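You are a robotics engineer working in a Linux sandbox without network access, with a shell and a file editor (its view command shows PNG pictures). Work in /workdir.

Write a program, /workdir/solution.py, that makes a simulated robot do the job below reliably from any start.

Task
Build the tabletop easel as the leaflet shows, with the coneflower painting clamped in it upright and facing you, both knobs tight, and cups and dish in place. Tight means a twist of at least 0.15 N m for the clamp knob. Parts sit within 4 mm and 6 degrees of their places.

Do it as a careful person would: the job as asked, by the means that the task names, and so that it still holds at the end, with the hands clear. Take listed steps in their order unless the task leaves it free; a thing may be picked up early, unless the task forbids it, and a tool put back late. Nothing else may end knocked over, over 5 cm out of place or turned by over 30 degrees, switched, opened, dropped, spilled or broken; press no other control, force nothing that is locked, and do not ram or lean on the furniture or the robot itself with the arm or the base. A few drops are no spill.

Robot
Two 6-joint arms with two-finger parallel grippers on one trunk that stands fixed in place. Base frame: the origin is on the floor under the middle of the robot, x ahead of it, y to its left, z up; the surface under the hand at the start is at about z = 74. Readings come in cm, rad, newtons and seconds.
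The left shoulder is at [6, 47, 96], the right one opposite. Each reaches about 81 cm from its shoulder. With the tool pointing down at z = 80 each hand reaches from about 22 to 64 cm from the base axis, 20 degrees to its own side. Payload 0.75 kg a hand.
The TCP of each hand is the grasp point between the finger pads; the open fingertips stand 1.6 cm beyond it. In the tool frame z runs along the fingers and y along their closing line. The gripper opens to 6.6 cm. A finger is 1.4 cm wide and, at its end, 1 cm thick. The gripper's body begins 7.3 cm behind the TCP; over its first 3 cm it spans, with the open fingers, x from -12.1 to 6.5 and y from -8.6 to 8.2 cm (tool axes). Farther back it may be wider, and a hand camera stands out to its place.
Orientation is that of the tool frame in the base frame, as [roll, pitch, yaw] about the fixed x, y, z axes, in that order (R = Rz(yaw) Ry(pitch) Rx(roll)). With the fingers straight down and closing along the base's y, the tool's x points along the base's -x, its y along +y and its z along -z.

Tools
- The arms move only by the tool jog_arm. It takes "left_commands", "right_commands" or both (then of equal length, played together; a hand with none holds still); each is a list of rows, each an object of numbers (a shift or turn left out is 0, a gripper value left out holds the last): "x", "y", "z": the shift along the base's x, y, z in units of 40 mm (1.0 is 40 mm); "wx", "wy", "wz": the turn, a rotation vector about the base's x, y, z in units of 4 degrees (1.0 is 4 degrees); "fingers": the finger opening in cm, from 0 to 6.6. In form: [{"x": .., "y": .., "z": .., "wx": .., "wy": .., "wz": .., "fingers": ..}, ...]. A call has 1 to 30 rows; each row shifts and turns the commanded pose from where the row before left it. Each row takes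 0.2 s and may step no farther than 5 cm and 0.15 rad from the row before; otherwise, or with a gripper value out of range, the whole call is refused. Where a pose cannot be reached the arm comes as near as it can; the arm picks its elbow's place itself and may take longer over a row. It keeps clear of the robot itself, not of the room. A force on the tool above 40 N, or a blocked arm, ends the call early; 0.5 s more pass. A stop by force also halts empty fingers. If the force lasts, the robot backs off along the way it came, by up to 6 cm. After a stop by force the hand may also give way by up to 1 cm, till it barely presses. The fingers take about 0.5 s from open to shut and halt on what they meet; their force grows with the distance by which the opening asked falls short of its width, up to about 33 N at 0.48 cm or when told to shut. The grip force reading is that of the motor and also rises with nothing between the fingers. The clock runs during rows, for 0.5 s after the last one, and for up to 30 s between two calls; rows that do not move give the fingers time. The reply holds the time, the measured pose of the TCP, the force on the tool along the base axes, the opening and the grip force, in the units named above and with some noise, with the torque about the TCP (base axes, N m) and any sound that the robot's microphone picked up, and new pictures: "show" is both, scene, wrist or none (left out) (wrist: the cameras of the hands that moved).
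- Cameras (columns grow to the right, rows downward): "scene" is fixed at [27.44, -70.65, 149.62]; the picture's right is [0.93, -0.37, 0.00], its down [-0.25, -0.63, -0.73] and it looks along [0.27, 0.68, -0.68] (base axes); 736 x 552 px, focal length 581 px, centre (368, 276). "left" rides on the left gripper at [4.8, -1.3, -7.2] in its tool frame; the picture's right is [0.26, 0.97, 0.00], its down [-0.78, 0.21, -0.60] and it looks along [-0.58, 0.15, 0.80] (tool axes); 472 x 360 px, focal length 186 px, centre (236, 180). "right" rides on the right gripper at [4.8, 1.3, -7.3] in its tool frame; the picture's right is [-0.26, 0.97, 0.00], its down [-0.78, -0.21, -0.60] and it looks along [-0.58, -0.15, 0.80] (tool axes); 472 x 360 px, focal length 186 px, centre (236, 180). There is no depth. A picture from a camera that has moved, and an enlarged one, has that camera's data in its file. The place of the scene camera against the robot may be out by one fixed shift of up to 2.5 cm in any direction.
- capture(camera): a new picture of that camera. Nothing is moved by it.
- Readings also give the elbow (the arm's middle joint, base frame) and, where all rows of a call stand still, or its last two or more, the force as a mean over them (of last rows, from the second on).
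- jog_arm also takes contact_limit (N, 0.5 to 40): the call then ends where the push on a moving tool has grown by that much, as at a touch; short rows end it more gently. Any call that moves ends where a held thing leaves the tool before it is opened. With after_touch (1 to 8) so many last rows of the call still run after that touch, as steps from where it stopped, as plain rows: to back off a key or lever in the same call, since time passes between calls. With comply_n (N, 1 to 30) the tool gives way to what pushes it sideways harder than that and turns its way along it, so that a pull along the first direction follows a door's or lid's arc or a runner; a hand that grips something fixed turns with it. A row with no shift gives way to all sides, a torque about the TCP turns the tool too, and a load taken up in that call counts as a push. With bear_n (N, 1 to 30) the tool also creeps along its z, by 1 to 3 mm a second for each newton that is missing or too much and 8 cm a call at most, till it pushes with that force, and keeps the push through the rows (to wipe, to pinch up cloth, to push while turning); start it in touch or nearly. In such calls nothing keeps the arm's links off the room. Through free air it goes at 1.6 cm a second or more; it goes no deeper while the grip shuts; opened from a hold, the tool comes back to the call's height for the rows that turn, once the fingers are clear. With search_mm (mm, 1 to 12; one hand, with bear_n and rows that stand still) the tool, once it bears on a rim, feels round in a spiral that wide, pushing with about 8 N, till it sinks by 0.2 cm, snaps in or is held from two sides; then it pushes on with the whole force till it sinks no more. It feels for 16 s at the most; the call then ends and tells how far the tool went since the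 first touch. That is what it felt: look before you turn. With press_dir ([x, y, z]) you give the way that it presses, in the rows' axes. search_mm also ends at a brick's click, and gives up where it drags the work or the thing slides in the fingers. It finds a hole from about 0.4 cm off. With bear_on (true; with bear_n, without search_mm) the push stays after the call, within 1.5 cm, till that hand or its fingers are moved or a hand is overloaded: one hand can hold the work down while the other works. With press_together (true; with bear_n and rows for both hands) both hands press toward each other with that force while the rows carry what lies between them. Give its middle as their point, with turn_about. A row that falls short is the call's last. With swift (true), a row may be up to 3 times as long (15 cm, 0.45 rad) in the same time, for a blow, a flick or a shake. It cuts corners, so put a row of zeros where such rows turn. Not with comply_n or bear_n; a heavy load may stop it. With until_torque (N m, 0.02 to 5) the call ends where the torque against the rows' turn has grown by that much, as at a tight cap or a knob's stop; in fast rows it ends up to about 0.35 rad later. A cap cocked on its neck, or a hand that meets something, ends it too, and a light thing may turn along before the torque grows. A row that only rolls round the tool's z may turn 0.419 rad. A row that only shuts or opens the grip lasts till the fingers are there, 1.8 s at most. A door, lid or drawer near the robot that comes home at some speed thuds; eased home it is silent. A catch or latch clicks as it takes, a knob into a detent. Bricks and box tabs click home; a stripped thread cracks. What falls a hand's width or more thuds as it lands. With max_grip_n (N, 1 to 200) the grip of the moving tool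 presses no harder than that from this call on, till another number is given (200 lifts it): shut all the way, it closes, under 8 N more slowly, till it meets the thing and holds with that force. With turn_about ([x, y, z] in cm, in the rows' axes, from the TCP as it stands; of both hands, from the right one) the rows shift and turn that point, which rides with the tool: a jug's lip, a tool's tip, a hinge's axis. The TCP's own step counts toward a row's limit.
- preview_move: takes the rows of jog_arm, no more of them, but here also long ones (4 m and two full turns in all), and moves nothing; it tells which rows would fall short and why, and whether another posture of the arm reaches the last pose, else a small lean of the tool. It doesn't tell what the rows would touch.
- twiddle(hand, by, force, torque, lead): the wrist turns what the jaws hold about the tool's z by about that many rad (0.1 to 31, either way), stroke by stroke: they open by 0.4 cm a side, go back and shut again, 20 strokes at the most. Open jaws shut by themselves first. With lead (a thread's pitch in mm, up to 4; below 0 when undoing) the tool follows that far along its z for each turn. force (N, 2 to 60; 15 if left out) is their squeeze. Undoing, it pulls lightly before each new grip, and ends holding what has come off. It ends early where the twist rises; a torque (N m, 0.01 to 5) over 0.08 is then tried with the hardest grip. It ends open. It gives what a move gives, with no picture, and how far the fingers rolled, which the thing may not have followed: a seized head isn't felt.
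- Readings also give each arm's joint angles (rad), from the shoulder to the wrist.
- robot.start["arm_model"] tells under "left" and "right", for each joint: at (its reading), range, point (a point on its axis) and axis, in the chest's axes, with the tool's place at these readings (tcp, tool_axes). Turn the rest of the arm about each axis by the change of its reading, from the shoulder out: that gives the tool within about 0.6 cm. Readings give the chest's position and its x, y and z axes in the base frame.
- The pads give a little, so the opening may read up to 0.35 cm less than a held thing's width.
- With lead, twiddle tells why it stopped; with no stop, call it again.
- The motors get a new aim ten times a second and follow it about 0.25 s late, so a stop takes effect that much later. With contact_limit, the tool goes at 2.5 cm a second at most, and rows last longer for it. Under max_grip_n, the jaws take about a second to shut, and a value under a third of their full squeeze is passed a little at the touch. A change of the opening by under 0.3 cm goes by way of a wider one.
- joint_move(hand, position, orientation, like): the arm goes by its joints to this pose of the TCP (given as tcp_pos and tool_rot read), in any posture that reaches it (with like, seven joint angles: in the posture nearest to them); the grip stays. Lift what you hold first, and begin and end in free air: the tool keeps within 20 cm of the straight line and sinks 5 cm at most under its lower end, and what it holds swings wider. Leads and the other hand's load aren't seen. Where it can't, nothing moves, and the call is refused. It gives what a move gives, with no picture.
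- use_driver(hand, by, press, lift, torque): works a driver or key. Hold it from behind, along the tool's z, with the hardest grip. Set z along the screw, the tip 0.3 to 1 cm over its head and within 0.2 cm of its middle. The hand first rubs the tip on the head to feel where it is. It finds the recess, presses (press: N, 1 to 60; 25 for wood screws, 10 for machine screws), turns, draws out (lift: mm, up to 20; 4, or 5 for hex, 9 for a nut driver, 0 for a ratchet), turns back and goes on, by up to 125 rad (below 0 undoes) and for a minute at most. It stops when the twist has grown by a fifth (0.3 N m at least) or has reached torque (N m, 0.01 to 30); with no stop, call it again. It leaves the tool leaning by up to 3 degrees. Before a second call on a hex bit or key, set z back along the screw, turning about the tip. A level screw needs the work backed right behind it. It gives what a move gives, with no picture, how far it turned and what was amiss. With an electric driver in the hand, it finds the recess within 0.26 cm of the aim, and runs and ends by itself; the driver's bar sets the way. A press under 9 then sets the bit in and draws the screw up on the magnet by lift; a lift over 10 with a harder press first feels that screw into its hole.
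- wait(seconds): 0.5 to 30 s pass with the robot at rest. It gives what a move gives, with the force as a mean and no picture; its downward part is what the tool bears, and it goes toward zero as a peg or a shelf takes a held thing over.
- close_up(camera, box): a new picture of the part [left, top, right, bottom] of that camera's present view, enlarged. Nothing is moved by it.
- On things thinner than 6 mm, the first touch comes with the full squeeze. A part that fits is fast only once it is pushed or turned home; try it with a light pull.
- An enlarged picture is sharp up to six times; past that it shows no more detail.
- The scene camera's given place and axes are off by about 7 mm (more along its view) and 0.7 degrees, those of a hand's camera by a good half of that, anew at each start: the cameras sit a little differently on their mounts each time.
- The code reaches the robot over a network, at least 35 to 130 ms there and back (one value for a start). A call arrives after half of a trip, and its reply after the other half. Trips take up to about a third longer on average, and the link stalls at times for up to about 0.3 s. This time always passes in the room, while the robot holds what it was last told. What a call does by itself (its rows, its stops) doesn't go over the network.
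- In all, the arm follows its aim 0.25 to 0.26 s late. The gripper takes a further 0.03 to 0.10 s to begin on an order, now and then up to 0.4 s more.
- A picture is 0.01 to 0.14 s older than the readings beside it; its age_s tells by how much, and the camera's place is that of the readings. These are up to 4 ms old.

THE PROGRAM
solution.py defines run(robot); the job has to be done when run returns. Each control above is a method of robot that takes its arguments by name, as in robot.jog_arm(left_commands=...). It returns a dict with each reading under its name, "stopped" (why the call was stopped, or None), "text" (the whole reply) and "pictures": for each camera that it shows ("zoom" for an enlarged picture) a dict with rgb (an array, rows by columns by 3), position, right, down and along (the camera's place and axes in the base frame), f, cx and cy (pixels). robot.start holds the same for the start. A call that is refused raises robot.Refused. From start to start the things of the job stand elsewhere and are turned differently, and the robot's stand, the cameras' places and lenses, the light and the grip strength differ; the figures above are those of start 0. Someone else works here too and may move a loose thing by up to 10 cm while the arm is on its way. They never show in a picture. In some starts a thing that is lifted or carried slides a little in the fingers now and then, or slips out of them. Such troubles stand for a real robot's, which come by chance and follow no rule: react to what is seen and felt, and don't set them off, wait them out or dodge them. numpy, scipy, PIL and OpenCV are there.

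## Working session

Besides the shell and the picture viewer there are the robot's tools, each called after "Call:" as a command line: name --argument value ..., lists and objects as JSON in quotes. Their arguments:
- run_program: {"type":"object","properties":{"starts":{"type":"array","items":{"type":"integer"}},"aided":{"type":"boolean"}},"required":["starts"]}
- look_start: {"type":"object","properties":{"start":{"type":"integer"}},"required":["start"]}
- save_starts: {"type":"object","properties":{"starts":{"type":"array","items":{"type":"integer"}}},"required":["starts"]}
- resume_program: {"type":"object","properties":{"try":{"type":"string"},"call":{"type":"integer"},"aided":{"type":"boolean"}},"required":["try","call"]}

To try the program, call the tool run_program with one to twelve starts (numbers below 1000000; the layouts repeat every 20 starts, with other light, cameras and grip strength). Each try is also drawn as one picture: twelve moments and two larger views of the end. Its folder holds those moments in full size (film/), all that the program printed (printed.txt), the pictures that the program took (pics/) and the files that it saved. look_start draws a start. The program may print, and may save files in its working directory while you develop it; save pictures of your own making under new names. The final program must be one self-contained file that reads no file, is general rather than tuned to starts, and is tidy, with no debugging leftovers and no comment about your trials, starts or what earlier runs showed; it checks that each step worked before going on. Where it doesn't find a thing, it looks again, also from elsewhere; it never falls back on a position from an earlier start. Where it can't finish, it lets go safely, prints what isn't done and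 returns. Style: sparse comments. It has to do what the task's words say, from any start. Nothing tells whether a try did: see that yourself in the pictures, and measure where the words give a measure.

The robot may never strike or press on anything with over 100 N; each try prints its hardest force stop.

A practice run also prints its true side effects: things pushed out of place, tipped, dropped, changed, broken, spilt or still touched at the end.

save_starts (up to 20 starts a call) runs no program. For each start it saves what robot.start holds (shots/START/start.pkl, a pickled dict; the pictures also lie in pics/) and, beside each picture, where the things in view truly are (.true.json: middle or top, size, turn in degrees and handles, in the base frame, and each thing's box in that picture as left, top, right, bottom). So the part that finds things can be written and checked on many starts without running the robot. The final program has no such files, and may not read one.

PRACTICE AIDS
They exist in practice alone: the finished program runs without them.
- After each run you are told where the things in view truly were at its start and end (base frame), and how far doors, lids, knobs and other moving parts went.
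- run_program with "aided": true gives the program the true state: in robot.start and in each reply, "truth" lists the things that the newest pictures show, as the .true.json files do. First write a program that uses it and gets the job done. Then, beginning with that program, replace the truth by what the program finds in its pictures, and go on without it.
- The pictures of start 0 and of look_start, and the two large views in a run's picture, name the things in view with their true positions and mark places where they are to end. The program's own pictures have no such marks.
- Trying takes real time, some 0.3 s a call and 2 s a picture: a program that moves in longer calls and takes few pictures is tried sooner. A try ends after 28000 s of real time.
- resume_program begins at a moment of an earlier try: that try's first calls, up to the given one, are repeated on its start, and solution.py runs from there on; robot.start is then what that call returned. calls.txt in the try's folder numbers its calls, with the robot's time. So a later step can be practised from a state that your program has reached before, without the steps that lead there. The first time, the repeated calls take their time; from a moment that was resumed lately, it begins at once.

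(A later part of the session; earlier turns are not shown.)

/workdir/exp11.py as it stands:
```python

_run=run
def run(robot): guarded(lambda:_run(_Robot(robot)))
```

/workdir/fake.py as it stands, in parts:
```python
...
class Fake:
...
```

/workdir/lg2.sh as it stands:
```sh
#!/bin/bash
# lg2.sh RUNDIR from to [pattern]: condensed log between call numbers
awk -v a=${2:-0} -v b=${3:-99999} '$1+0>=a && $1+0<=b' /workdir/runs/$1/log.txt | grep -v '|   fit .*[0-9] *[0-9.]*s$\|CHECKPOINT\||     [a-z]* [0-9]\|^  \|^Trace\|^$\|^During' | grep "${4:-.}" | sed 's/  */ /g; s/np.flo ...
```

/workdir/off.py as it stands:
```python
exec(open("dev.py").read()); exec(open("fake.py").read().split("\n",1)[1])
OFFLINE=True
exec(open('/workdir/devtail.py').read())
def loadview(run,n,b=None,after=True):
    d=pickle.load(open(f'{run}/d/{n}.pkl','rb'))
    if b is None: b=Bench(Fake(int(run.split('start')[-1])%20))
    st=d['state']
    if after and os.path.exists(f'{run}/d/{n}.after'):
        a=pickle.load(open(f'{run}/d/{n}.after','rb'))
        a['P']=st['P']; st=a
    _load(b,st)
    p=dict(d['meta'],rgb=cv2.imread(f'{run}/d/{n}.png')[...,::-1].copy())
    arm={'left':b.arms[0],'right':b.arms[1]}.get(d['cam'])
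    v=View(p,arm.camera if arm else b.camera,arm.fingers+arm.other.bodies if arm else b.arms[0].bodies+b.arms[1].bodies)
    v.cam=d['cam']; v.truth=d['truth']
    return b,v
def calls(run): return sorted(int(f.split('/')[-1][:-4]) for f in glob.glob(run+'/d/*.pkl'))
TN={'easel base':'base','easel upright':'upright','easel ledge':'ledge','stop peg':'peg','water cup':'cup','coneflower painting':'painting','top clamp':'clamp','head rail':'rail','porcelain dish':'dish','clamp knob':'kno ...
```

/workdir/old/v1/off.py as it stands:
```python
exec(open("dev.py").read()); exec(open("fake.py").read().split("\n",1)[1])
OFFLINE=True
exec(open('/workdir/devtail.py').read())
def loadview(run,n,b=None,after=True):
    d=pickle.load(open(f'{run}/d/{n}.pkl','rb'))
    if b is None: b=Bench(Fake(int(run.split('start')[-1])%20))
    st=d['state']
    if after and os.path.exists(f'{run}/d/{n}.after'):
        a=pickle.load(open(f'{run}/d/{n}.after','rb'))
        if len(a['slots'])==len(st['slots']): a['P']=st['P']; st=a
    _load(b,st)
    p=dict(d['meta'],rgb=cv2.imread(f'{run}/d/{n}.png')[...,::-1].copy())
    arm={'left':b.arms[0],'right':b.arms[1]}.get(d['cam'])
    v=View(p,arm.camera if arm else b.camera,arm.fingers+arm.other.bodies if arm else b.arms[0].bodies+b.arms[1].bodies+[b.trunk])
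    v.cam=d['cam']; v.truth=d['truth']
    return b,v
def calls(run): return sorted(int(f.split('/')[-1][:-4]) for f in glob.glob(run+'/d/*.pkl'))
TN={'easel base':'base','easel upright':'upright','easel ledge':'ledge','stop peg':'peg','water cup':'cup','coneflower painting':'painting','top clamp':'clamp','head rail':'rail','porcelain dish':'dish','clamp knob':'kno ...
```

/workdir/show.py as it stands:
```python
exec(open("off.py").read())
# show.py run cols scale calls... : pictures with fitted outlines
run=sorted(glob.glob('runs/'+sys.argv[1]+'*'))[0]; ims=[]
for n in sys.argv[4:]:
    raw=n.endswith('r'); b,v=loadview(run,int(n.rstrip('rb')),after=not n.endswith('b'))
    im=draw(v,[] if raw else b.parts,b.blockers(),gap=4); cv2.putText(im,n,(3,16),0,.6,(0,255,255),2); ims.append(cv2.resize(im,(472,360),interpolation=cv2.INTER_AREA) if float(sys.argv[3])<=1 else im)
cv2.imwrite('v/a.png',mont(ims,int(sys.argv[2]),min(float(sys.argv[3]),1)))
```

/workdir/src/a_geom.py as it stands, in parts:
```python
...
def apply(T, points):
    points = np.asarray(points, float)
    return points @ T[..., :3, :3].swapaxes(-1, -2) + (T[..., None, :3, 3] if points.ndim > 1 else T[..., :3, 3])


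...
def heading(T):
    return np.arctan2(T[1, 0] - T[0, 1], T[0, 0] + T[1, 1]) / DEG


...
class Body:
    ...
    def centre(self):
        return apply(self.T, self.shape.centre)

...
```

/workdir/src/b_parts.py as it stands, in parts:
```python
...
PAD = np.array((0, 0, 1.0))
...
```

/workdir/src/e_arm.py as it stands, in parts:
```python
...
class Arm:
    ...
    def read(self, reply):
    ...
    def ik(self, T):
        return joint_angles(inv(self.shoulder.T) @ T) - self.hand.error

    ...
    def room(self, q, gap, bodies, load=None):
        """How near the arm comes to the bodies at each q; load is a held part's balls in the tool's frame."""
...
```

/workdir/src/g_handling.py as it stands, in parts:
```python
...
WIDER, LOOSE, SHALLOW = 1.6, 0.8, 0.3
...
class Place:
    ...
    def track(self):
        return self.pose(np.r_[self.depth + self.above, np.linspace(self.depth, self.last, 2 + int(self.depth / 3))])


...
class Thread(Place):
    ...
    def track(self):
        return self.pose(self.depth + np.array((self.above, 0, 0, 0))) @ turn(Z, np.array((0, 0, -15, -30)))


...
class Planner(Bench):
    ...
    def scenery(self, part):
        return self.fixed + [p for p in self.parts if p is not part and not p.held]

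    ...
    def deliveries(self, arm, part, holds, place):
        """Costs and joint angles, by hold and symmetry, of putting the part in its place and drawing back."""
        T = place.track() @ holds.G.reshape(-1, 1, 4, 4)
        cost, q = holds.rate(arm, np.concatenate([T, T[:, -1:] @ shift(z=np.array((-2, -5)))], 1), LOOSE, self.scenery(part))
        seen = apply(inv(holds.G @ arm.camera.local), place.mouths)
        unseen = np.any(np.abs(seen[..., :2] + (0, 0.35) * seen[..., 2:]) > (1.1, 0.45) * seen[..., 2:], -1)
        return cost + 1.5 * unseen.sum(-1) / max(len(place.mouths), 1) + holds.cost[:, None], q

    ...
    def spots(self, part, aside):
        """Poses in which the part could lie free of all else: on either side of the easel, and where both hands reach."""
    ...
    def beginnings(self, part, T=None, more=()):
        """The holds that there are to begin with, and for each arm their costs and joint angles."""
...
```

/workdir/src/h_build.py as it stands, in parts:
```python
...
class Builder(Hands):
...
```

```bash
cd /workdir; cat src/e_arm.py; cat src/b_parts.py
```

```text
# ---------------------------------------------------------------- the arms

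AXES = (Z, Y, Y, X, Y, X)
LINKS = (EYE, EYE, shift(5.955, 0, 30) @ turn(Y, -90), shift(30), EYE, EYE)
FLANGE = shift(19.97) @ turn(Y, 90)
PLAY = np.array([1.5, 12.5, 6.5, 2.5, 3.5, 2.0]) * 1e-3
GIVE = np.array([0, 2.6, 2.0, 9.0, 8.0, 0]) * 1e-3
WANDER = np.array([0.9, 0.9, 1.0, 1.5, 1.5, 1.2]) * 1e-3
PACE = np.array([3.0, 3.0, 2.5, 1.0, 1.2, 0.8])
FOLDS = ((-1.0, 2.15, 0, 1.3, 0), (-1.1, 2.5, 0, 0.5, 0), (-0.45, 0.9, 0, 0.6, 0))
OPEN = 6.6


def spin(axis, angles):
    i, j = (np.argmax(axis) + 1) % 3, (np.argmax(axis) + 2) % 3
    T = np.tile(EYE, np.shape(angles) + (1, 1))
    T[..., i, i] = T[..., j, j] = np.cos(angles)
    T[..., j, i], T[..., i, j] = np.sin(angles), -np.sin(angles)
    return T


def joint_frames(q):
    """The frames of the six joints and of the tool, from the shoulder."""
    frames = [EYE]
    for j in range(6):
        frames.append(frames[-1] @ LINKS[j] @ spin(AXES[j], q[..., j]))
    return frames[1:] + [frames[-1] @ FLANGE]


def joint_angles(T):
    """Both wrist postures that put the tool at T, from the shoulder; NaN where it is out of reach."""
    wrist, upper = T[..., :3, 3] - 19.97 * T[..., :3, 2], np.hypot(5.955, 30)
    cosine = (np.sum(wrist ** 2, -1) - upper ** 2 - 900) / (60 * upper)
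    bend = np.arccos(np.where(np.abs(cosine) < 1, cosine, np.nan))
    yaw, kink = np.arctan2(wrist[..., 1], wrist[..., 0]), np.arctan2(5.955, 30)
    lift = (np.arctan2(norm(wrist[..., :2], axis=-1), wrist[..., 2]) - kink
            - np.arctan2(30 * np.sin(bend), upper + 30 * cosine))
    M = (spin(Z, yaw) @ spin(Y, lift + bend + kink - np.pi / 2)).swapaxes(-1, -2) @ T @ spin(Y, -np.pi / 2)
    pitch = np.arccos(np.clip(M[..., 0, 0], -1, 1))
    return np.stack([np.stack([yaw, lift, bend + kink, np.arctan2(s * M[..., 1, 0], -s * M[..., 2, 0]), s * pitch,
                               np.arctan2(s * M[..., 0, 1], s * M[..., 0, 2])], -1) for s in (1, -1)], -2)


def leeway(q):
    """How far the joints are from their limits."""
    bracket = np.maximum(-np.cos(q[..., 5]) * np.sign(q[..., 4]), 0)
    return np.nan_to_num(np.min([2.2 - np.abs(q[..., 0]), 1.24 - np.abs(q[..., 1]), q[..., 2] - 0.36, 2.75 - q[..., 2],
                                 3.0 - np.abs(q[..., 3]), 3.0 - np.abs(q[..., 5]), q[..., 4] + 1.8,
                                 2.1 - 0.45 * bracket - np.abs(q[..., 4])], 0), nan=-1)


def sag(q):
    """By how much each joint comes to rest short of its aim under the arm's weight."""
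    frames = joint_frames(q)
    weights = ((1, apply(frames[1], (2, 0, 20)), 0.078), (2, apply(frames[2], (13, 0, 0)), 0.074),
               (5, apply(frames[6], (-1, 0, -11)), 0.088))
    moments = [sum(w * np.cross(p - frames[j][..., :3, 3], Z) for link, p, w in weights if link >= j) for j in range(6)]
    return GIVE * np.stack([np.sum(moments[j] * (frames[j][..., :3, :3] @ AXES[j]), -1) for j in range(6)], -1)


def joint_twists(frames):
    back = inv(frames[6])
    return np.array([adjoint(back @ f)[:, 3:] @ axis for f, axis in zip(frames, AXES)]).T


def as_rows(aims):
    T = joint_frames(np.array(aims))[6]
    steps = [np.r_[(b - a)[:3, 3] / 4, rotvec(b @ inv(a)) / DEG / 4] for a, b in zip(T, T[1:])]
    shares = [int(max(norm(step[:3]) / 1.2, norm(step[3:]) / 2.1)) + 1 for step in steps]
    return [dict(zip(('x', 'y', 'z', 'wx', 'wy', 'wz'), map(float, step / n))) for step, n in zip(steps, shares) for _ in range(n)]


class Hand(Body):
    """The tool's frame: the joints' readings with a fixed and a wandering error for each."""

    def __init__(self, name, shape, shoulder):
        super().__init__(name, shape, parent=shoulder)
        self.q, self.trim = np.zeros(6), np.zeros(12)

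    @property
    def error(self):
        return self.trim[:6] + self.trim[6:]

    def basis(self):
        return self.twists

    def move(self, step):
        self.trim = self.trim + step
        self.frames = joint_frames(self.q + self.error)
        self.local, self.twists = self.frames[6], np.tile(joint_twists(self.frames), 2)


class Arm:
    def __init__(self, robot, belief, side, trunk):
        self.robot, self.belief, self.side, self.name = robot, belief, side, 'left' if side > 0 else 'right'
        self.signs = np.array([-side, 1, 1, -side, 1, -side])
        self.root = shift(6, 47 * side, 96)
        self.shoulder = Body('shoulder', local=self.root, parent=trunk)
        self.hand = Hand(self.name + ' hand', gripper_shape(side), self.shoulder)
        self.camera = Body(self.name + ' camera', local=MOUNTS[side], parent=self.hand)
        self.tips = [Body('finger', TIPS[s], parent=self.hand) for s in SIDES]
        self.fingers = [Body('finger', FINGERS[s], parent=self.hand) for s in SIDES]
        self.links = [Body('link', shape, parent=self.shoulder) for shape in (UPPER_ARM, FOREARM)]
        self.body_balls = np.vstack([self.hand.shape.balls() + (0, 0, 0, 0.5), WRIST_BALLS])
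        belief.forget(self.shoulder, spread(0.3, 0.3))
        belief.forget(self.hand, np.diag(np.r_[np.array([0.7, 0.7, 0.7, 2.5, 2.5, 2.5]) * DEG, WANDER] ** 2))
        belief.forget(self.camera, spread(0.3, 0.45))
        self.read(robot.start)
        self.held, self.home, self.target, self.aim = None, np.array((0, *FOLDS[0])), None, self.q + sag(self.q)

    @property
    def q(self):
        return self.hand.q

    @property
    def T(self):
        return self.hand.T

    @property
    def origin(self):
        """Where the next path begins: while the arm presses on something, where it is trying to get to."""
        return self.q if self.target is None else self.target

    @property
    def bodies(self):
        return [self.hand] + self.fingers + self.links

    def bodies_at(self, q, gap=OPEN):
        frames = [self.shoulder.T @ f for f in joint_frames(q + self.hand.error)]
        poses = [frames[6]] + [frames[6] @ shift(y=s * gap / 2) for s in SIDES] + frames[1:3]
        return [Body(body.name, body.shape, T) for body, T in zip(self.bodies, poses)]

    def read(self, reply):
        q = np.delete(reply[self.name + '_joint angles'], 2) * self.signs
        tool = pose(reply[self.name + '_tcp_pos'], Rotation.from_euler('xyz', reply[self.name + '_tool_rot']).as_matrix())
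        frames, weight = joint_frames(q), np.array([0.07, 0.07, 0.07, 1, 1, 1])
        J = joint_twists(frames) * weight[:, None]
        q = q + np.linalg.solve(J.T @ J + np.eye(6), J.T @ (weight * offset(inv(self.root @ frames[6]) @ tool)))
        self.gap, self.force = reply[self.name + '_finger_gap'], np.array(reply[self.name + '_force'])
        self.torque, self.time = np.array(reply[self.name + '_wrist_torque']), reply['time_s']
        kept = np.r_[np.ones(6), np.full(6, np.exp(-norm(q - self.q) / 0.15))]
        slot, P = self.belief.slots[self.hand], self.belief.P
        P[slot] *= kept[:, None]
        P[:, slot] *= kept
        P[slot, slot] += np.diag((1 - kept ** 2) * np.r_[WANDER, WANDER] ** 2)
        self.hand.q = q
        self.hand.move((kept - 1) * self.hand.trim)
        for s, tip, finger in zip(SIDES, self.tips, self.fingers):
            tip.local = finger.local = shift(y=s * self.gap / 2)
        self.links[0].local, self.links[1].local = self.hand.frames[1:3]

    def fk(self, q):
        return self.shoulder.T @ joint_frames(q + self.hand.error)[6]

    def ik(self, T):
        return joint_angles(inv(self.shoulder.T) @ T) - self.hand.error

    def hand_balls(self, gap):
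        """Balls round the hand, in the tool's frame."""
        gap = np.asarray(gap, float)[..., None, None]
        fingers = [FINGER_BALLS * (1, s, 1, 1) + gap * (0, s / 2, 0, 0) for s in SIDES]
        return np.concatenate(fingers + [self.body_balls + 0 * gap], -2)

    def room(self, q, gap, bodies, load=None):
        """How near the arm comes to the bodies at each q; load is a held part's balls in the tool's frame."""
        frames = [self.shoulder.T @ f for f in joint_frames(q + self.hand.error)]
        groups = [(frames[6], self.hand_balls(gap)), (frames[2], FOREARM_BALLS)] + ([] if load is None else [(frames[6], load)])
        centres = np.concatenate([apply(T, balls[..., :3]) for T, balls in groups], -2)
        radii = np.concatenate([np.broadcast_to(balls[..., 3], T.shape[:-2] + balls.shape[-2:-1]) for T, balls in groups], -1)
        elbow = clearance(apply(frames[1], 30 * Z)[..., None, :], 5.5, [body for body in bodies if body.shape is ROOM])
        return np.minimum(clearance(centres, radii, bodies), elbow)

    def load(self):
        if self.held:
            balls = self.held.shape.balls()
            return np.c_[apply(self.held.local, balls[:, :3]), balls[:, 3]]

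    def reach(self, tracks, gap, bodies, least=0.0):
        """For tracks of hand poses (N, W, 4, 4): the cost of each, infinite where it won't do, and its joint angles."""
        q = self.ik(tracks)
        spare = np.minimum(leeway(q), np.abs(q[..., 4]) - 0.12).min(1)
        jump = np.abs(np.diff(q, axis=1, prepend=q[:, :1])).max((1, 3))
        cost = np.where((spare > 0.03) & (jump < 1.0), 0.12 / np.maximum(spare, 0.03) + jump + 1.5 * (q[:, 0, :, 4] < 0)
                        + 0.1 * np.abs(q[:, 0, :, 3]) ** 2 + 0.03 * np.abs(q[:, 0, :, 5]) ** 2, np.inf)
        q, cost = q[np.arange(len(q)), :, cost.argmin(1)], cost.min(1)
        gap, room = np.broadcast_to(gap, cost.shape), np.full(len(cost), 3.0)
        for w in range(q.shape[1]):
            ok = np.isfinite(cost) & (room > least)
            room[ok] = np.minimum(room[ok], self.room(q[ok, w], gap[ok], bodies))
        return np.where(room > least, cost + 0.25 / (np.maximum(room - least, 0) + 0.15), np.inf), q

    def route(self, goal, bodies):
        """A path to the joint angles goal that keeps clear of the bodies, by a lazily checked road map."""
        load, ends = self.load(), np.array([self.q, goal])
        near = np.minimum(self.room(ends, self.gap, bodies, load) - 0.1, 1.5)
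        up = self.held.local[:3, 2] if self.held and self.held.name in ('cup', 'dish') else None
        level = 0 if up is None else min((self.fk(ends)[:, 2, :3] @ up).min() - 0.05, 0.8)
        bent = 0.1 if ends[:, 4].min() > 0.1 else -np.inf

        def free(q):
            away = norm((q[:, None] - ends) * PACE, axis=-1)
            ok = (leeway(q) > min(0, leeway(ends).min() - 0.01)) & (q[:, 4] > bent)
            ok &= up is None or self.fk(q)[:, 2, :3] @ up > level
            ok[ok] = self.room(q[ok], self.gap, bodies, load) > np.minimum((near + 1.5 * away).min(1), 1.5)[ok]
            return ok

        def passable(a, b):
            q = np.linspace(a, b, int(norm((b - a) * PACE) / 0.08) + 2)
            return free(q[::5]).all() and free(q).all()

        if passable(*ends):
            return [goal]
        for noise in (0.25, 0.5, 0.9, 0.35, 0.7, 1.2):
            T = self.fk(ends)[:, None]
            lifted = self.ik(np.concatenate([shift(z=np.array([4, 9, 16])) @ T, T @ shift(z=np.array([-4, -9, -14]))], 1))
            mixed = ends[0] + np.clip(RANDOM.uniform(-0.2, 1.2, (500, 1)), 0, 1) * (ends[1] - ends[0])
            mixed += RANDOM.normal(size=(500, 6)) * noise * (0.6, 0.7, 0.7, 1, 1, 1) - (0, 0.8 * noise, 0, 0, 0, 0)
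            nodes = np.vstack([lifted.reshape(-1, 6), mixed[:160 if up is None else 500]])
            nodes = np.vstack([ends, nodes[free(nodes)][:140]])
            lengths = norm((nodes[:, None] - nodes) * PACE, axis=-1)
            lengths, checked = lengths + 0.25 * lengths ** 1.5 + 0.6, set()
            lengths[0, 1] = lengths[1, 0] = 0
            for _ in range(150):
                before, path = dijkstra(lengths, indices=0, return_predecessors=True)[1], [1]
                while path[0] > 0:
                    path.insert(0, before[path[0]])
                if path[0] < 0:
                    break
                for a, b in zip(path, path[1:]):
                    if (a, b) not in checked and not passable(nodes[a], nodes[b]):
                        lengths[a, b] = lengths[b, a] = 0
                        break
                    checked.add((a, b))
                else:
                    return list(nodes[path[1:]])
        raise Mishap('no clear way for the %s arm' % self.name)

    def line(self, poses, whole=True):
        """Joint angles along straight lines of the hand through these poses, or as far as the arm can follow them."""
        path = [self.origin]
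        for T in np.reshape(poses, (-1, 4, 4)):
            here = self.fk(path[-1])
            count = int(max(apart(here, T)[0], apart(here, T)[1] / 4)) + 1
            for q in self.ik(blend(here, T, np.arange(1, count + 1) / count)):
                q = q[np.argmin(np.nan_to_num(norm(q - path[-1], axis=1), nan=9))]
                if leeway(q) < -0.05 or np.abs(q - path[-1]).max() > 0.6:
                    if whole:
                        raise Mishap('the %s arm cannot follow a line' % self.name)
                    return path
                path.append(q)
        return path[1:]

    def aims(self, path, step):
        """Aims for the joints, row by row, that lead them along the path by their sag and friction."""
        knots = np.array([self.origin] + list(path))
        fine = np.vstack([np.linspace(a, b, int(np.abs(b - a).max() / 0.02) + 1, endpoint=False)
                          for a, b in zip(knots, knots[1:])] + [knots[-1]])
        T = joint_frames(fine)[6]
        cm, degrees = apart(T[1:], T[:-1])
        run = np.r_[0, np.cumsum(np.max([cm, degrees / 2.2, np.abs(np.diff(fine, axis=0)).max(1) * 20], 0) + 1e-6)]
        ramp = np.minimum(np.arange(1, 600) * 0.34, 1) * step
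        count = next(n for n in range(1, 600) if np.minimum(ramp[:n], ramp[n - 1::-1]).sum() >= run[-1])
        marks = np.r_[0, 0, np.cumsum(np.minimum(ramp[:count], ramp[count - 1::-1]))]
        q = np.stack([np.interp(marks * run[-1] / marks[-1], run, column) for column in fine.T], 1)
        lead = self.aim - sag(self.origin) - self.origin
        excess = lead - np.clip(lead, -PLAY, PLAY)
        leads = [lead - excess + np.clip(0.35 * excess, -0.002, 0.002)]
        for moving in np.diff(q[1:], axis=0)[np.r_[0, 0:count]]:
            leads.append(np.where(np.abs(moving) > 1e-5, np.sign(moving) * PLAY, np.clip(leads[-1], -PLAY, PLAY)))
        return q + sag(q) + leads

    def send(self, rows, **options):
        reply = self.robot.jog_arm(**{self.name + '_commands': rows}, **options)
        for arm in self.pair:
            arm.read(reply)
        if reply['stopped']:
            self.aim, self.target = self.q, None
            raise Mishap(reply['stopped'])
        return reply

    def drive(self, aims, fingers=None, target=None, **limits):
        """Plays the aims, of which the first is the present one."""
        rows, self.aim, self.target = as_rows(aims) + [{}], aims[-1], target
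        if fingers is not None:
            rows[0]['fingers'] = float(np.clip(fingers, 0, OPEN))
        for part in np.array_split(rows, (len(rows) + 29) // 30):
            self.send(list(part), **limits)

    def follow(self, path, step=3.2, fingers=None, pressing=False, **limits):
        self.drive(self.aims(path, step), fingers, path[-1] if pressing else None, **limits)

    def settle(self, T, within=0.08, point=np.zeros(3), free=np.zeros(3), tries=6):
        """Brings a point of the tool to its place for the pose T, any error along the direction free counting less."""
        for _ in range(tries):
            error = apply(self.T, point) - apply(T, point)
            if norm(error - 0.7 * free * (free @ error)) < within and apart(self.T, T)[1] < 8 * within:
                break
            q = self.line(T)[-1]
            aims = self.aims([np.where(np.abs(q - self.q) * PACE > 0.0012, q, self.q)], 1.5)
            # The controller passes over small changes of aim; a brief roll makes it take up the last one.
            self.drive(np.vstack([aims[:-1], aims[-1] - np.copysign((0, 0, 0, 0, 0, 0.02), aims[-1] - self.q), aims[-1]]))

    def slide(self, poses, step=1.5, **options):
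        self.follow(self.line(poses), step, **options)

    def touch_down(self, T):
        """Sets the fingertips down on what is under them at T, and leaves them bearing on it."""
        self.settle(shift(z=0.5) @ T, 0.15, PAD)
        self.slide(shift(z=-0.3) @ T, 0.7, pressing=True)
        log('   touch down',(self.T - T)[:3,3],self.force) #DEV

    def draw_back(self, cm=5.0, first_step=EYE):
        """Draws the hand back along its fingers, after a first step in the world's axes."""
        self.target = None
        self.follow(self.line(first_step @ self.T @ shift(z=np.array((0, -cm))), False), 1.5)

    def twist(self, T):
        """The torque on the tool about the z axis of T, in N m."""
        return (self.torque + np.cross((self.T - T)[:3, 3] / 100, self.force)) @ T[:3, 2]

    def grip(self, gap, force=None):
        self.send([{'fingers': float(np.clip(gap, 0, OPEN))}], **({'max_grip_n': force} if force else {}))


# ---------------------------------------------------------------- the kit and the gripper
# Each part has x towards the easel's back, y to its left and z up, as it sits in the finished easel.

TABLE_Z, BOARD_Z = 74.0, 75.1
PLATE, SPAN, LEAN = 1.75, 5.5, 12.0
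SOCKET, SHAFT, SHOULDER, STUD, PEG_HOLE = 3.8, 23.3, 23.55, 25.4, 6.5
FRAME = shift(2.159, 0, 2.093) @ turn(Y, LEAN)
SIDES = (1, -1)


def socket_block(y):
    top = apply(FRAME, box((-1.49, 1.49), (y - 1.785, y + 1.785), (SOCKET,)))
    return np.vstack([top, top - np.outer(top[:, 2] - PLATE, FRAME[:3, 2] / FRAME[2, 2])])


def bar(xs, zs, half=8.8):
    return box(xs, (-half, half), zs)


def slots():
    return [box((-0.77, 0.77), (s * SPAN - 1.07, s * SPAN + 1.07), (0, 1.6)) for s in SIDES]


RESTS = ([box((-9.5, -2.5), (y - 0.39, y + 0.39), (0, 1.4)) for y in (28.72, 36.72)]
         + [box((x - 0.39, x + 0.39), (13.4, 21.4), (0, 0.8)) for x in (-10, 5)]
         + [box((-3.9, -1.72), (y - 0.39, y + 0.39), (0, 1.2)) for y in (-16, -31)]
         + [box((11.7, 13.5), (s * 3.5 - 0.9, s * 3.5 + 0.9), (0, 2.2)) for s in SIDES])
UPRIGHT = ([np.vstack([bar((-0.69, 0.69), (0, SHAFT), 0.99), bar((-0.48, 0.48), (SHOULDER,), 0.78)]),
            lathe([(0.285, SHOULDER), (0.285, STUD)], sides=12)],
           [apply(shift(z=PEG_HOLE) @ turn(Y, 90), lathe([(0.33, -0.7), (0.33, 0.7)], sides=16))])
MARKS = Shape(*UPRIGHT, step=0.05, keep=lambda P: (np.abs(P[:, 1]) < 0.4) & (P[:, 2] > 1) & (np.abs(P[:, 2] - SHOULDER) > 0.3))
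SHAPES = {
    'board': Shape([box((-16.5, 16.5), (-42, 42), (TABLE_Z - BOARD_Z, 0))], step=0.4, blur=0.2),
    'rests': Shape(RESTS, [lathe([(0.33, 0.5), (0.33, 2.2)], 12.6, s * 3.5) for s in SIDES], blur=0.05),
    'leaflet': Shape([box((0, 0.3), (-21, 21), (0, 29.7))], step=0.5, blur=0.2),
    'base': Shape([box((-9.65, 9.65), (-10.5, 10.5), (0, PLATE))] + [socket_block(s * SPAN) for s in SIDES],
                  [apply(FRAME @ shift(y=s * SPAN), bar((-0.72, 0.72), (0, SOCKET), 1.02)) for s in SIDES]
                  + [lathe([(2.19, PLATE - 0.7), (2.19, PLATE)], -6.365, s * 7.21) for s in SIDES]
                  + [bar((-8.65, -4.08), (PLATE - 0.7, PLATE), 3.39)]),
    'upright': Shape(*UPRIGHT, step=0.1),
    'peg': Shape([lathe([(0.62, 0), (0.7, 0.08), (0.7, 1.42), (0.62, 1.5)]),
                  lathe([(0.17, -2), (0.285, -1.82), (0.285, 0)], sides=16)], step=0.06),
    'ledge': Shape([bar((-3.6, 1.5), (0, 1.6)), bar((-3.6, -3.15), (1.6, 2.28)), bar((-1.9, -1.45), (1.6, 2.28))], slots()),
    'painting': Shape([bar((-0.2, 0.2), (0, 11), 8)]),
    'clamp': Shape([bar((-1.9, 1.5), (0, 1.6)), bar((-1.9, -1.45), (-0.7, 0))], slots()),
    'rail': Shape([bar((-1.2, 1.2), (0, 1.2), 7.5)], [lathe([(0.39, 0), (0.39, 1.2)], 0, s * SPAN, 16) for s in SIDES]),
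    'knob': Shape([lathe([(1.25, 0.42), (1.34, 0.52), (1.34, 1.5), (1.25, 1.6)]), lathe([(0.75, 0), (0.75, 0.42)])],
                  [lathe([(0.32, 0), (0.32, 1.6)], sides=16)], step=0.1, blur=0.055, rough=True),
    'cup': Shape([lathe([(1.9, 0), (2.1, 0.2), (2.1, 3.6)])], [lathe([(1.95, 0.3), (1.95, 3.6)])], blur=0.05),
    'dish': Shape([np.vstack([prism(octagon(2.2, 3.3, 0.3), (0.15, 1.62)), prism(octagon(2.07, 3.17, 0.26), (0, 1.75))])],
                  [box((-1.9, 1.9), (-3, 3), (0.3, 1.75))], blur=0.07,
                  keep=lambda P: (np.abs(P[:, :2]) > (2, 3.1)).any(1) ^ (P[:, 2] > 1.74)),
}


def tip_shape(side):
    """The edges of a finger that the hand's own camera sees."""
    wedge = np.vstack([box((-0.21, 0.815), (0.02, 0.08), (1.56,)), box((-2.51, 2.07), (0.636, 3.13), (-5,))])
    window = np.vstack([box((0.173,), (0.188, 0.932), (-0.265,)), box((-1.5, 1.136), (0.633, 3.133), (-5,))])

    def telling(P):
        inner = side * P[:, 1] < 0.04 + 0.094 * (1.56 - P[:, 2])
        near = P[:, 0] > 0.77 + 0.191 * (1.56 - P[:, 2])
        return (P[:, 2] > np.where(P[:, 0] < 0.17, -4.6, np.where(inner, -3.2, -2))) & (inner | near)

    return Shape([wedge * (1, side, 1)], [window * (1, side, 1)], step=0.08, keep=telling)


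def finger_section(back):
    return box((-max(0.7, 0.25 + 0.36 * back), 0.7 + 0.22 * back + 0.9 * (back > 6)),
               (0.08 * min(back, 6.5) * (back > 2), np.clip(0.1 + 0.47 * back, 1, 3.2)), (1.6 - back,))


def gripper_shape(side):
    return Shape([box((-2.3, 2.3), (-7.75, 7.75), (-10, -7.7)), box((-2, 2), (-8.3, 8.3), (-10.3, -9)),
                  box((-3.1, 3.1), (-3.9, 3.9), (-17, -7.8)), box((-12.1, -3), (-2.3, 2.3), (-14, -7.6)),
                  box((3, 6.5), (-2.7 * side, 0.1 * side), (-10, -7.4)), box((-2.7, 2.7), (-2.7, 2.7), (-23, -17))], step=None)


PAD = np.array((0, 0, 1.0))
CUTS = (0, 0.9, 1.9, 2.9, 4, 5.6, 7.2)
TIPS = {s: tip_shape(s) for s in SIDES}
FINGERS = {s: Shape([np.vstack([finger_section(a), finger_section(b)]) * (1, s, 1) for a, b in zip(CUTS, CUTS[1:])], step=None)
           for s in SIDES}
FINGER_BALLS = np.array([(*corner, 0) for back in CUTS for corner in finger_section(back)]
                        + [(*finger_section(b).mean(0), 0.2 * b) for b in (1.1, 2, 3.2, 4.7, 6.4)])
WRIST_BALLS = np.array([(0, 0, -20, 4.6)])
FOREARM_BALLS = np.array([(x, 0, 0, 4.8) for x in range(2, 30, 5)])
UPPER_ARM = Shape([box((-3, 7), (-4, 4), (0, 33))], step=None)
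FOREARM = Shape([box((-3, 17), (-4.3, 4.3), (-3, 3)), box((17, 32), (-3.4, 3.4), (-2.8, 2.8))], step=None)
MOUNTS = {1: nudge(np.array((4.8, -1.3, -7.33, -0.5445, -0.4177, 1.2643))),
          -1: nudge(np.array((4.8, 1.3, -7.33, -0.4497, -0.5806, 1.759)))}
TRUNK = Shape([box((-30, 18), (-62, 62), (0, 84.5)), box((-30, -4), (-32, 32), (84, 160))], step=None)
STAND = Shape([box((0, 18.5), (-62, 62), (70, 84.5))] + [lathe([(7, 84), (7, 99)], 6, s * 47, 8) for s in SIDES], step=None)
TABLE = Shape([box((-20.7, 46), (-70, 70), (-9, TABLE_Z - BOARD_Z))], step=None)
ROOM = Shape([box((-60, 46), (72, 90), (-9, 90)), box((26, 46), (-70, 70), (44, 90))], step=None)
```

```bash
cd /workdir; cat > t22.py <<'EOF'
exec(open("t20.py").read().split("if __name__")[0])
b=Builder(Fake(6)); loadview('runs/031_start1006',107,b)
p=b.arms[1].held; print(p.name,p.local.round(2),b.arms[1].width)
for q in b.kit: print(q.name,q.found,apply(inv(b.board.T),q.centre).round(1))
print(b.board.T[:3,3])
firsts,picks=b.beginnings(p)
G=inv(p.local); print('pad in part',apply(G,PAD),'z',G[:3,2],'y',G[:3,1])
arm=b.arms[1]
n=0
for s in b.spots(p,True):
    T=s.track()@firsts.G.reshape(-1,1,4,4)
    q=arm.ik(T)
    ok=np.isfinite(q).all((1,3)).any(1)
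    rooms=[arm.room(np.nan_to_num(q[:,-1,k]),arm.width+LOOSE,b.scenery(p)).max() for k in (0,1)]
    n+=1
    if n<20: print(apply(inv(b.board.T),s.T[:3,3]).round(1),s.T[2,:3].round(1),ok.sum(),np.round(rooms,2),b.deliveries(arm,p,firsts,s)[0].min())
print(n)
EOF
./build.sh exp11.py >/dev/null; cat build.sh; python t22.py
```

```text
#!/bin/bash
# build.sh            -> final solution ; build.sh main.py [extra line] -> dev build
cd /workdir
if [ -z "$1" ]; then cat src/[a-x]_*.py | grep -v "#DEV" > solution.py; else
{ echo 'import os as _o; _o.environ["OMP_NUM_THREADS"]=_o.environ["OPENBLAS_NUM_THREADS"]="1"'; cat src/[a-x]_*.py devtail.py; echo "$2"; cat $1; } > solution.py; fi
python -m py_compile solution.py
peg [[-0.01  0.49 -0.87  0.86]
 [ 1.    0.02 -0.    0.01]
 [ 0.01 -0.87 -0.49  1.68]
 [ 0.    0.    0.    1.  ]] 1.33
base True [-5.6  0.   3.3]
upright True [-1.7 14.9  1.5]
upright True [-1.7 19.9  1.4]
painting True [-5.9 32.7  1.6]
clamp True [ -5.4 -30.1   1.5]
ledge True [-13.6 -23.    1.2]
rail True [  6.9 -22.6   0.7]
dish True [12.1 28.3  0.8]
cup True [ 4.  34.8  1.6]
cup True [19.2 18.8  0.3]
knob True [9.1 8.9 0.8]
knob True [15.7 11.4  0.8]
peg True [ 14.2 -29.6   1.8]
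peg True [ 7.7 -3.2  4.2]
[49.8 10.8 75.1]
pad in part [-0.01  0.17  1.08] z [ 0.01 -0.87 -0.49] y [ 1.    0.02 -0.  ]
[ 10.5 -10.5   1.5] [ 0.  0. -1.] 4 [3. 3.] inf
[ 10.3 -10.5   0.7] [ 1. -0.  0.] 10 [3. 3.] inf
[ 10.3 -10.7   0.7] [ 1. -0.  0.] 10 [3. 3.] inf
[ 10.5 -10.7   0.7] [ 1. -0.  0.] 9 [3. 3.] inf
[ 10.7 -10.7   0.7] [ 1. -0.  0.] 6 [3. 3.] inf
[ 10.7 -10.5   0.7] [ 1. -0.  0.] 0 [3. 3.] inf
[ 10.7 -10.3   0.7] [ 1. -0.  0.] 0 [3. 3.] inf
[ 10.5 -10.3   0.7] [ 1. -0.  0.] 0 [3. 3.] inf
[ 10.3 -10.3   0.7] [ 1. -0.  0.] 7 [3. 3.] inf
[-13.5 -39.    1.5] [ 0.  0. -1.] 24 [-5.2 -5.2] inf
[-13.7 -39.    0.7] [ 1. -0.  0.] 24 [-4.71 -4.71] inf
[-13.7 -39.2   0.7] [ 1. -0.  0.] 24 [-0.42 -0.42] inf
[-13.5 -39.2   0.7] [ 1. -0.  0.] 24 [-0.03 -0.03] inf
[-13.3 -39.2   0.7] [ 1. -0.  0.] 24 [-0.03 -0.03] inf
[-13.3 -39.    0.7] [ 1. -0.  0.] 24 [-0.03 -0.03] inf
[-13.3 -38.8   0.7] [ 1. -0.  0.] 24 [-0.03 -0.03] inf
[-13.5 -38.8   0.7] [ 1. -0.  0.] 24 [-0.42 -0.42] inf
[-13.7 -38.8   0.7] [ 1. -0.  0.] 24 [-0.45 -0.45] inf
[ -7.5 -13.5   1.5] [ 0.  0. -1.] 10 [3. 3.] inf
36
```

```bash
cd /workdir; W=170 ./lg2.sh 031_start1001 0 110 | cut -c1-170 | head -40; ls runs/031_start1001/d | grep pkl | sort -n | tr '\n' ' ' | cut -c1-600; cat src/f_bench.py
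```

```text
4 8| BOARD 0.73 [49.8 -6. ] 0.67 [45.6 -6. ] 0.67 [33. -6.] 0.49 [ 46.3 -20. ]
40 92| ASIDE dish
40 92| PLAN dish [('10.9', 'r', 'Spot'), ('10.9', 'r', 'Spot'), ('10.9', 'r', 'Spot')]
40 92| hold right [ 0. -2.21 1.51] z [ 0. 0.71 -0.71] y [-1. -0. -0.] q [ 0.6 0.88 1.08 -0.41 0.63 0.71]
44 107| PLAN dish [('inf', 'l', 'NoneType'), ('inf', 'r', 'NoneType')]
44 107| MISHAP no way was found to bring the dish to its place
53 126| EASEL 0.88 [-5.64 -0.03] 0.1
57 138| MISHAP the dish can be neither gripped nor pushed
66 150| EASEL 0.88 [-5.64 -0.03] 0.1
70 163| MISHAP the dish can be neither gripped nor pushed
79 174| EASEL 0.89 [-5.64 -0.03] 0.1
83 187| MISHAP the dish can be neither gripped nor pushed
92 198| EASEL 0.90 [-5.64 -0.03] 0.1
96 210| MISHAP the dish can be neither gripped nor pushed
105 221| EASEL 0.88 [-5.63 -0.03] 0.1
109 233| MISHAP the dish can be neither gripped nor pushed
3.pkl 4.pkl 6.pkl 7.pkl 8.pkl 9.pkl 10.pkl 13.pkl 16.pkl 18.pkl 20.pkl 22.pkl 24.pkl 28.pkl 31.pkl 33.pkl 35.pkl 37.pkl 39.pkl 42.pkl 43.pkl 44.pkl 48.pkl 49.pkl 50.pkl 51.pkl 52.pkl 53.pkl 55.pkl 56.pkl 57.pkl 61.pkl 62.pkl 63.pkl 64.pkl 65.pkl 66.pkl 68.pkl 69.pkl 70.pkl 74.pkl 75.pkl 76.pkl 77.pkl 78.pkl 79.pkl 81.pkl 82.pkl 83.pkl 87.pkl 88.pkl 89.pkl 90.pkl 91.pkl 92.pkl 94.pkl 95.pkl 96.pkl 100.pkl 101.pkl 102.pkl 103.pkl 104.pkl 105.pkl 107.pkl 108.pkl 109.pkl 113.pkl 114.pkl 115.pkl 116.pkl 117.pkl 118.pkl 120.pkl 121.pkl 122.pkl 126.pkl 127.pkl 128.pkl 129.pkl 130.pkl 131.pkl 133.pkl 


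# ---------------------------------------------------------------- the bench and looking at it

class Part(Body):
    def __init__(self, name):
        super().__init__(name, SHAPES[name])
        self.found = self.placed = self.level = False
        self.side = 0

    @property
    def held(self):
        return isinstance(self.parent, Hand)

    @property
    def corners(self):
        return apply(self.T, self.shape.corners)


class Bench:
    def __init__(self, robot):
        self.robot, self.belief = robot, Belief()
        self.trunk = Body('trunk', TRUNK)
        self.stand = Body('stand', STAND, parent=self.trunk)
        self.arms = [Arm(robot, self.belief, side, self.trunk) for side in SIDES]
        for arm, other in zip(self.arms, self.arms[::-1]):
            arm.pair, arm.other = self.arms, other
        self.camera = Body('scene camera', local=stated_pose(robot.start['pictures']['scene']), parent=self.trunk)
        self.belief.forget(self.trunk, spread((2.5, 2.5, 0.5), (0.2, 0.2, 1.2)))
        self.belief.forget(self.camera, spread(1.5, 0.8))
        self.board = Body('board', SHAPES['board'], shift(47, 0, BOARD_Z))
        self.rests = Body('rests', SHAPES['rests'], parent=self.board)
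        self.leaflet = Body('leaflet', SHAPES['leaflet'], shift(23, 35, TABLE_Z - BOARD_Z) @ turn(Y, 27), self.board)
        self.table, room = Body('table', TABLE, parent=self.board), Body('room', ROOM, parent=self.board)
        self.fixed = [self.board, self.rests, self.leaflet, self.table, room, self.trunk]
        self.kit = [Part(name) for name in KIT]
        self.base = self.kit[0]
        for body in [self.leaflet] + self.kit:
            self.belief.forget(body, spread(0, 0))

    @property
    def parts(self):
        return [p for p in self.kit if p.found]

    def blockers(self):
        return self.fixed[:3] + self.parts

    def obstacles(self, arm, without=()):
        return self.fixed + arm.other.bodies + [p for p in self.parts if p is not arm.held and p not in without]

    def travel(self, arm, q, fingers=None):
        for _ in range(4):
            arm.follow(arm.route(q, self.obstacles(arm)), fingers=None if arm.held else fingers)
            cm, degrees = apart(arm.T, arm.fk(q))
            if np.abs(arm.q - q).max() < 0.08 or cm < 1.5 and degrees < 5 and np.abs(arm.q - q).max() < 0.4:
                return
        raise Mishap('the %s arm did not get to its place' % arm.name)

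    def park(self, arm):
        """Draws the arm back to where it is least in the scene camera's way."""
        if arm.home is None:
            homes = np.array([(yaw * arm.side, *fold) for yaw in (0, 0.3, 0.7, 1.2, 1.6) for fold in FOLDS])
            points = apply(self.board.T, box(np.arange(-20, 25, 4), np.arange(-46, 50, 4), (1, 20)))
            covered = [hidden(self.camera.T[:3, 3], points, arm.bodies_at(q)).mean() for q in homes]
            cost = covered + 0.0003 * np.arange(len(homes)) + (arm.room(homes, OPEN, self.fixed) < 2.9)
            arm.home = homes[np.argmin(cost)]
        if apart(arm.T, arm.fk(arm.home))[0] > 3 or norm(arm.q - arm.home) > 0.8:
            self.travel(arm, arm.home)

    def screens(self, arm=None):
        return arm.fingers + arm.other.bodies if arm else self.arms[0].bodies + self.arms[1].bodies + [self.stand]

    def pixels(self, arm, points):
        """Where the points lie in the whole picture of a hand's camera or the scene's, as shares of its size."""
        whole, camera = self.robot.start['pictures'][arm.name if arm else 'scene'], arm.camera if arm else self.camera
        local = apply(inv(camera.T), points)
        return whole['f'] * local[:, :2] / np.maximum(local[:, 2:], 0.1) / whole['rgb'].shape[1::-1] + 0.5

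    def shows(self, arm, points, without=()):
        """The share of the points that a hand's camera or the scene's can see."""
        eye = (arm.camera if arm else self.camera).T[:3, 3]
        covered = hidden(eye, points, self.screens(arm) + [b for b in self.blockers() if b not in without])
        return np.mean(~covered & np.all(np.abs(self.pixels(arm, points) - 0.5) < 0.48, 1))

    def snap(self, arm=None, points=None, most=5.5):
        """A view from a hand's camera or else the scene's, enlarged round the points if there are any."""
        if points is None:
            return self.crop(arm)
        uv = np.clip(self.pixels(arm, points), 0, 1)
        return self.crop(arm, (uv.min(0) + uv.max(0)) / 2, max(np.ptp(uv, axis=0).max() * 1.15, 1 / most))

    def crop(self, arm, middle=None, share=1.0):
        name = arm.name if arm else 'scene'
        if share < 0.85:
            corner, size = np.clip(middle - share / 2, 0, 1 - share), self.robot.start['pictures'][name]['rgb'].shape[1::-1]
            reply = self.robot.close_up(camera=name, box=[int(v) for v in np.r_[corner * size, (corner + share) * size]])
        else:
            reply = self.robot.capture(camera=name)
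        return View(reply['pictures']['zoom' if share < 0.85 else name], arm.camera if arm else self.camera, self.screens(arm))

    def tiles(self):
        """Enlarged scene views that cover the table."""
        uv = self.pixels(None, apply(self.board.T, box(np.arange(-20, 29, 4), np.arange(-48, 53, 4), (-1, 3))))
        uv, views = uv[np.all((uv > 0) & (uv < 1), 1)], []
        middles = box(*[np.linspace(0.2, 0.8, 13)] * 2, (0,))[:, :2]
        while len(uv):
            inside = np.abs(uv - middles[:, None]).max(2) < 0.2001
            best = np.argmax(inside.sum(1) * inside[:, np.argmax(norm(uv - uv.mean(0), axis=1))])
            views.append(self.crop(None, middles[best], 0.43))
            uv = uv[~inside[best]]
        return views

    def fit(self, views, bodies, least=0.45):
        return fit(self.belief, views, bodies, self.blockers(), least)[0] >= least

    def borne_out(self, views, part):
        """How well the views bear out the part's pose."""
        match = matches(views, part, self.blockers())
        return match.mean() if len(match) > 20 else 0.0

    def marks(self, views, part, T=EYE):
        """The evidence of an upright's stud and hole, by which its ends differ, for its pose changed by T."""
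        marks = Body('marks', MARKS, part.T @ T)
        return np.sum(matches(views, marks, [b for b in self.blockers() if b is not part]) - 0.45) if part.name == 'upright' else 0

    def belied(self, views, part, least):
        """Whether the views should show much of the part, and don't."""
        match = matches(views, part, self.blockers())
        return len(match) > max(20, 0.45 * len(matches(views, part, []))) and match.mean() < least

    def orient(self, view, without=()):
        """Places a view's camera by all that lies still in it."""
        return self.fit([view], [self.board, self.rests] + [p for p in self.parts if p not in without and not p.held], 0.35)

    def unsettle(self, part, cm):
        """Allows for the part having stirred by about that much."""
        half, middle = np.ptp(part.shape.corners, axis=0) / 2, part.T @ pose(part.shape.centre)
        if part.held:
            self.belief.loosen(part, spread((cm, 0.1 * cm, cm), (3 * cm, 12 * cm, 2 * cm)), part.parent.T @ pose(PAD))
        elif part.level:
            self.belief.loosen(part, spread((cm, cm, 0.003), (0.01, 0.01, cm / part.shape.radius / DEG)), pose(part.centre))
        else:
            self.belief.loosen(part, spread(0.7 * cm, cm / np.sqrt(half @ half - half ** 2) / DEG), middle)

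    def vantage(self, arm, points, distance, way=-Z, leeway_degrees=35):
        """Joint angles from which a hand's camera sees the points from about that distance along that way."""
        points = np.reshape(points, (-1, 3))
        sights = unit(unit(way) + RANDOM.normal(size=(700, 3)) * leeway_degrees * DEG / 2)
        ranges = distance * RANDOM.uniform(0.85, 1.25, 700)
        R = rot(sights * RANDOM.uniform(-np.pi, np.pi, (700, 1))) @ swing(unit((0, -0.3, 1)), sights)
        cameras = pose(points.mean(0) - sights * ranges[:, None], R)
        bodies = self.obstacles(arm)
        cost, q = arm.reach((cameras @ inv(arm.camera.local))[:, None], OPEN, bodies, 2.0)
        cost += 0.25 * norm((q[:, 0] - arm.q) * PACE, axis=1) + (between(sights, way) / leeway_degrees) ** 2
        best = [i for i in np.argsort(np.nan_to_num(cost, nan=np.inf))[:25] if np.isfinite(cost[i])]
        if not best:
            raise Mishap('the %s hand has no place to look from' % arm.name)
        return q[min(best, key=lambda i: cost[i] + 4 * hidden(cameras[i, :3, 3], points, bodies).mean()), 0]

    def find_board(self):
        view = self.snap()
        outlines = [Outline(view, body, [self.board], 8) for body in (self.board, self.rests)]
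        shifts = box(np.arange(-14, 14.1, 0.7), np.arange(-20, 20.1, 0.7), (0,))
        score = sum(weight * view.edge_score(view.project(apply(o.body.T, o.body.shape.P[o.index]) + shifts[:, None]),
                                             o.normal, 2).mean(1) for o, weight in zip(outlines, (1, 0.3)))
        views = [view, self.snap(None, apply(self.board.T, box((-17, 17), (-36, 40), (0,))))]
        before, start, results = self.belief.save(), self.board.local, []
        for _ in range(4):
            best = shifts[np.argmax(score)]
            score[norm(shifts - best, axis=1) < 3] = -np.inf
            self.board.local = pose(best) @ start
            share = fit(self.belief, views, [self.board, self.rests], self.blockers(), 0)[0]
            results.append((share - 0.05 * bool(results), self.board.local, self.belief.save()))
            self.belief.restore(before)
        log('BOARD',*['%.2f %s'%(r[0],r[1][:2,3]) for r in results]) #DEV
        share, self.board.local, best = max(results, key=first)
        if share < 0.4:
            raise Mishap('the board was not found')
        self.belief.restore(best)
        self.belief.loosen(self.leaflet, spread((3, 4, 0.05), (0.1, 0.7, 4)), pose(self.leaflet.T[:3, 3]))
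        found = any(self.fit([view], [self.leaflet], 0.55) for _ in range(4))
        self.leaflet.local = shift(-1.5 if found else -4) @ self.leaflet.local
        self.belief.forget(self.leaflet, spread(0, 0))

    def ground(self):
        return Ground([self.board, self.rests, self.table] + [p for p in self.parts if p is self.base and p.placed])

    def adopt(self, part, poses, views):
        """Fits the part from each of these poses, then turned over and laid level, and keeps what is borne out best."""
        before, results = self.belief.save(), [(0, 0, None, 0, None)]

        def weigh(T, favour, level=False):
            part.local, part.parent, part.found, part.level = T, None, True, level
            self.belief.forget(part, spread(0.04, 0.3))
            self.unsettle(part, 0.25)
            self.fit(views, [part], 0.3)
            match = matches(views, part, self.blockers())
            log('   ',part.name,'%.2f'%favour,len(match),'%.2f %.0f'%(np.sum(match)/(len(match)+1e-9),np.sum(match-.45)),part.T[2,:3].round(2),part.centre.round(1),'%.0f'%self.marks(views,part)) #DEV
            if len(match) > 12:
                results.append((favour * (np.sum(match - 0.45) + 4 * self.marks(views, part)), match.mean(), part.T, favour, self.belief.save()))
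            self.belief.restore(before)

        for T, favour in poses:
            weigh(T, favour)
        _, share, T, favour, _ = max(results, key=first)
        for flip in FLIPS.get(part.name, ()) if share > 0.45 else ():
            weigh(T @ flip, favour * (0.8 if (T @ flip - T)[2, :3] @ UPS[part.name][0] < -1 else 1))
        for _, share, T, favour, _ in sorted(results, key=first)[-2:]:
            level = self.ground().level(part.name, T) if share > 0.45 else None
            if level is not None:
                weigh(level, 1.25 * favour, True)
        _, share, _, _, best = max(results, key=first)
        if share > 0.58:
            self.belief.restore(best)
        return share > 0.58

    def seek(self, parts, views, last=None):
        """Looks for these parts in the views: everywhere, or round the pose in which one was last known."""
        search = Search(views, self.board, self.leaflet, self.ground(), [p for p in self.parts if p is not self.base or not p.placed])
        for part in parts:
            for _ in range(2):
                poses, scores = search.candidates(part.name, None if last is None else apply(last, part.shape.centre), 14)
                likely = [(T, s) for T, s in zip(poses, scores) if s > max(0.65 * scores[0], 0.12)]
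                if self.adopt(part, likely + ([] if last is None else [(last, max(scores[0], 0.12))]), views):
                    search.known.append(part)
                    sight = unit(part.centre - views[0].camera.T[:3, 3])
                    self.belief.loosen(part, spread((0, 0, 0.05 if part.level else 0.35), 0), pose(part.centre, swing(Z, sight)))
                    break

    def survey(self):
        """Checks that the loose parts lie where they were thought to, and finds those that don't."""
        for arm in self.arms:
            self.park(arm)
        views = self.tiles()
        for view in views:
            self.orient(view)
        for part in self.parts:
            if part.parent is None and not part.placed:
                self.unsettle(part, 0.1)
                self.fit(views, [part], 0.55)
                part.found = not self.belied(views, part, 0.55)
        self.seek([p for p in self.kit if not p.found], views)

    def hunt(self):
        """Looks for the missing parts again, from new places."""
        self.survey()
        for arm in self.arms:
            for place in RANDOM.permutation(box((-10, 2, 15), (3, 24, 44), (0,)))[:, :2]:
                if len(self.parts) < len(self.kit) and not arm.held:
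                    with contextlib.suppress(Mishap):
                        self.scan(arm, [place], 26)
            self.park(arm)

    def scan(self, arm, places, distance=34):
        """Looks at these places on the board with a hand's camera, for the parts that are still missing too."""
        for x, y in places:
            self.travel(arm, self.vantage(arm, apply(self.board.T, (x, y * arm.side, 0)), distance), OPEN)
            view = self.snap(arm)
            if self.orient(view) and len(self.parts) < len(self.kit):
                self.seek([p for p in self.kit if not p.found], [view])

    def gauge_camera(self, arm):
        """Finds how the hand's camera sits, from the fingers at two openings."""
        for gap in (2.0, OPEN):
            arm.grip(gap)
            arm.send([{}])
            view = self.snap(arm)
            view.screens = arm.tips
            fit(self.belief, [view], arm.tips, [])

    def get_bearings(self):
        for arm in self.arms:
            self.park(arm)
        self.find_board()
        for arm in self.arms:
            arm.home = None
        self.survey()
        for arm in self.arms:
            self.gauge_camera(arm)
            self.scan(arm, ((-8, 8), (14, 10), (12, 32), (-8, 30)))
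            self.park(arm)
        if len(self.parts) < len(self.kit):
            self.hunt()
```

```bash
cd /workdir; python show.py 031_start1001 2 1.0 39 44 55 57; cat > t22.py <<'EOF'
exec(open("t20.py").read().split("if __name__")[0])
b=Builder(Fake(1)); loadview('runs/031_start1001',57,b)
for q in b.kit: print(q.name,q.found,apply(inv(b.board.T),q.centre).round(1),q.centre.round(1),q.T[2,:3].round(1),'%.0f'%heading(q.T))
p=[q for q in b.kit if q.name=='dish'][0]
for a in b.arms: print(a.name,a.shoulder.T[:3,3],norm((p.centre-a.shoulder.T[:3,3])[:2]))
EOF
python t22.py
```

```text
base True [-5.6 -0.   3.2] [44.2 -6.  78.3] [0. 0. 1.] 0
upright True [-1.8 14.9  1.5] [48.   8.9 76.6] [-1. -0. -0.] -0
upright True [-1.8 19.9  1.5] [48.  13.9 76.6] [-1.  0. -0.] 0
painting True [10.6 29.3  0.3] [60.4 23.3 75.4] [-1. -0.  0.] -72
clamp True [  3.2 -29.3   0.8] [ 53.  -35.3  75.9] [-0.2  0.   1. ] 68
ledge True [-15.1 -33.1   1.1] [ 34.7 -39.1  76.2] [-0. -0.  1.] 179
rail True [ 14.9 -24.9   0.6] [ 64.7 -30.9  75.7] [-0. -0.  1.] -175
dish True [27.5 -7.4 -0.2] [ 77.3 -13.4  74.9] [-0.  0.  1.] -82
cup True [16.5 41.3  1.7] [66.3 35.3 76.8] [0. 0. 1.] -119
cup True [ 2.8 46.1  0.6] [52.6 40.1 75.7] [ 0. -0.  1.] 144
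knob True [-2.5 24.2  0.8] [47.3 18.2 75.9] [-0. -0.  1.] -134
knob True [  8.7 -16.4   0.8] [ 58.5 -22.4  75.9] [0. 0. 1.] 38
peg True [ 20.8 -27.6   0.6] [ 70.6 -33.6  75.7] [ 0. -0.  1.] 19
peg True [13.7 16.6  1.7] [63.5 10.6 76.8] [ 0. -0.  1.] 35
left [ 5.59 47.54 96.15] 94.0876856427902
right [  6.2  -46.8   95.89] 78.52837641805527
```

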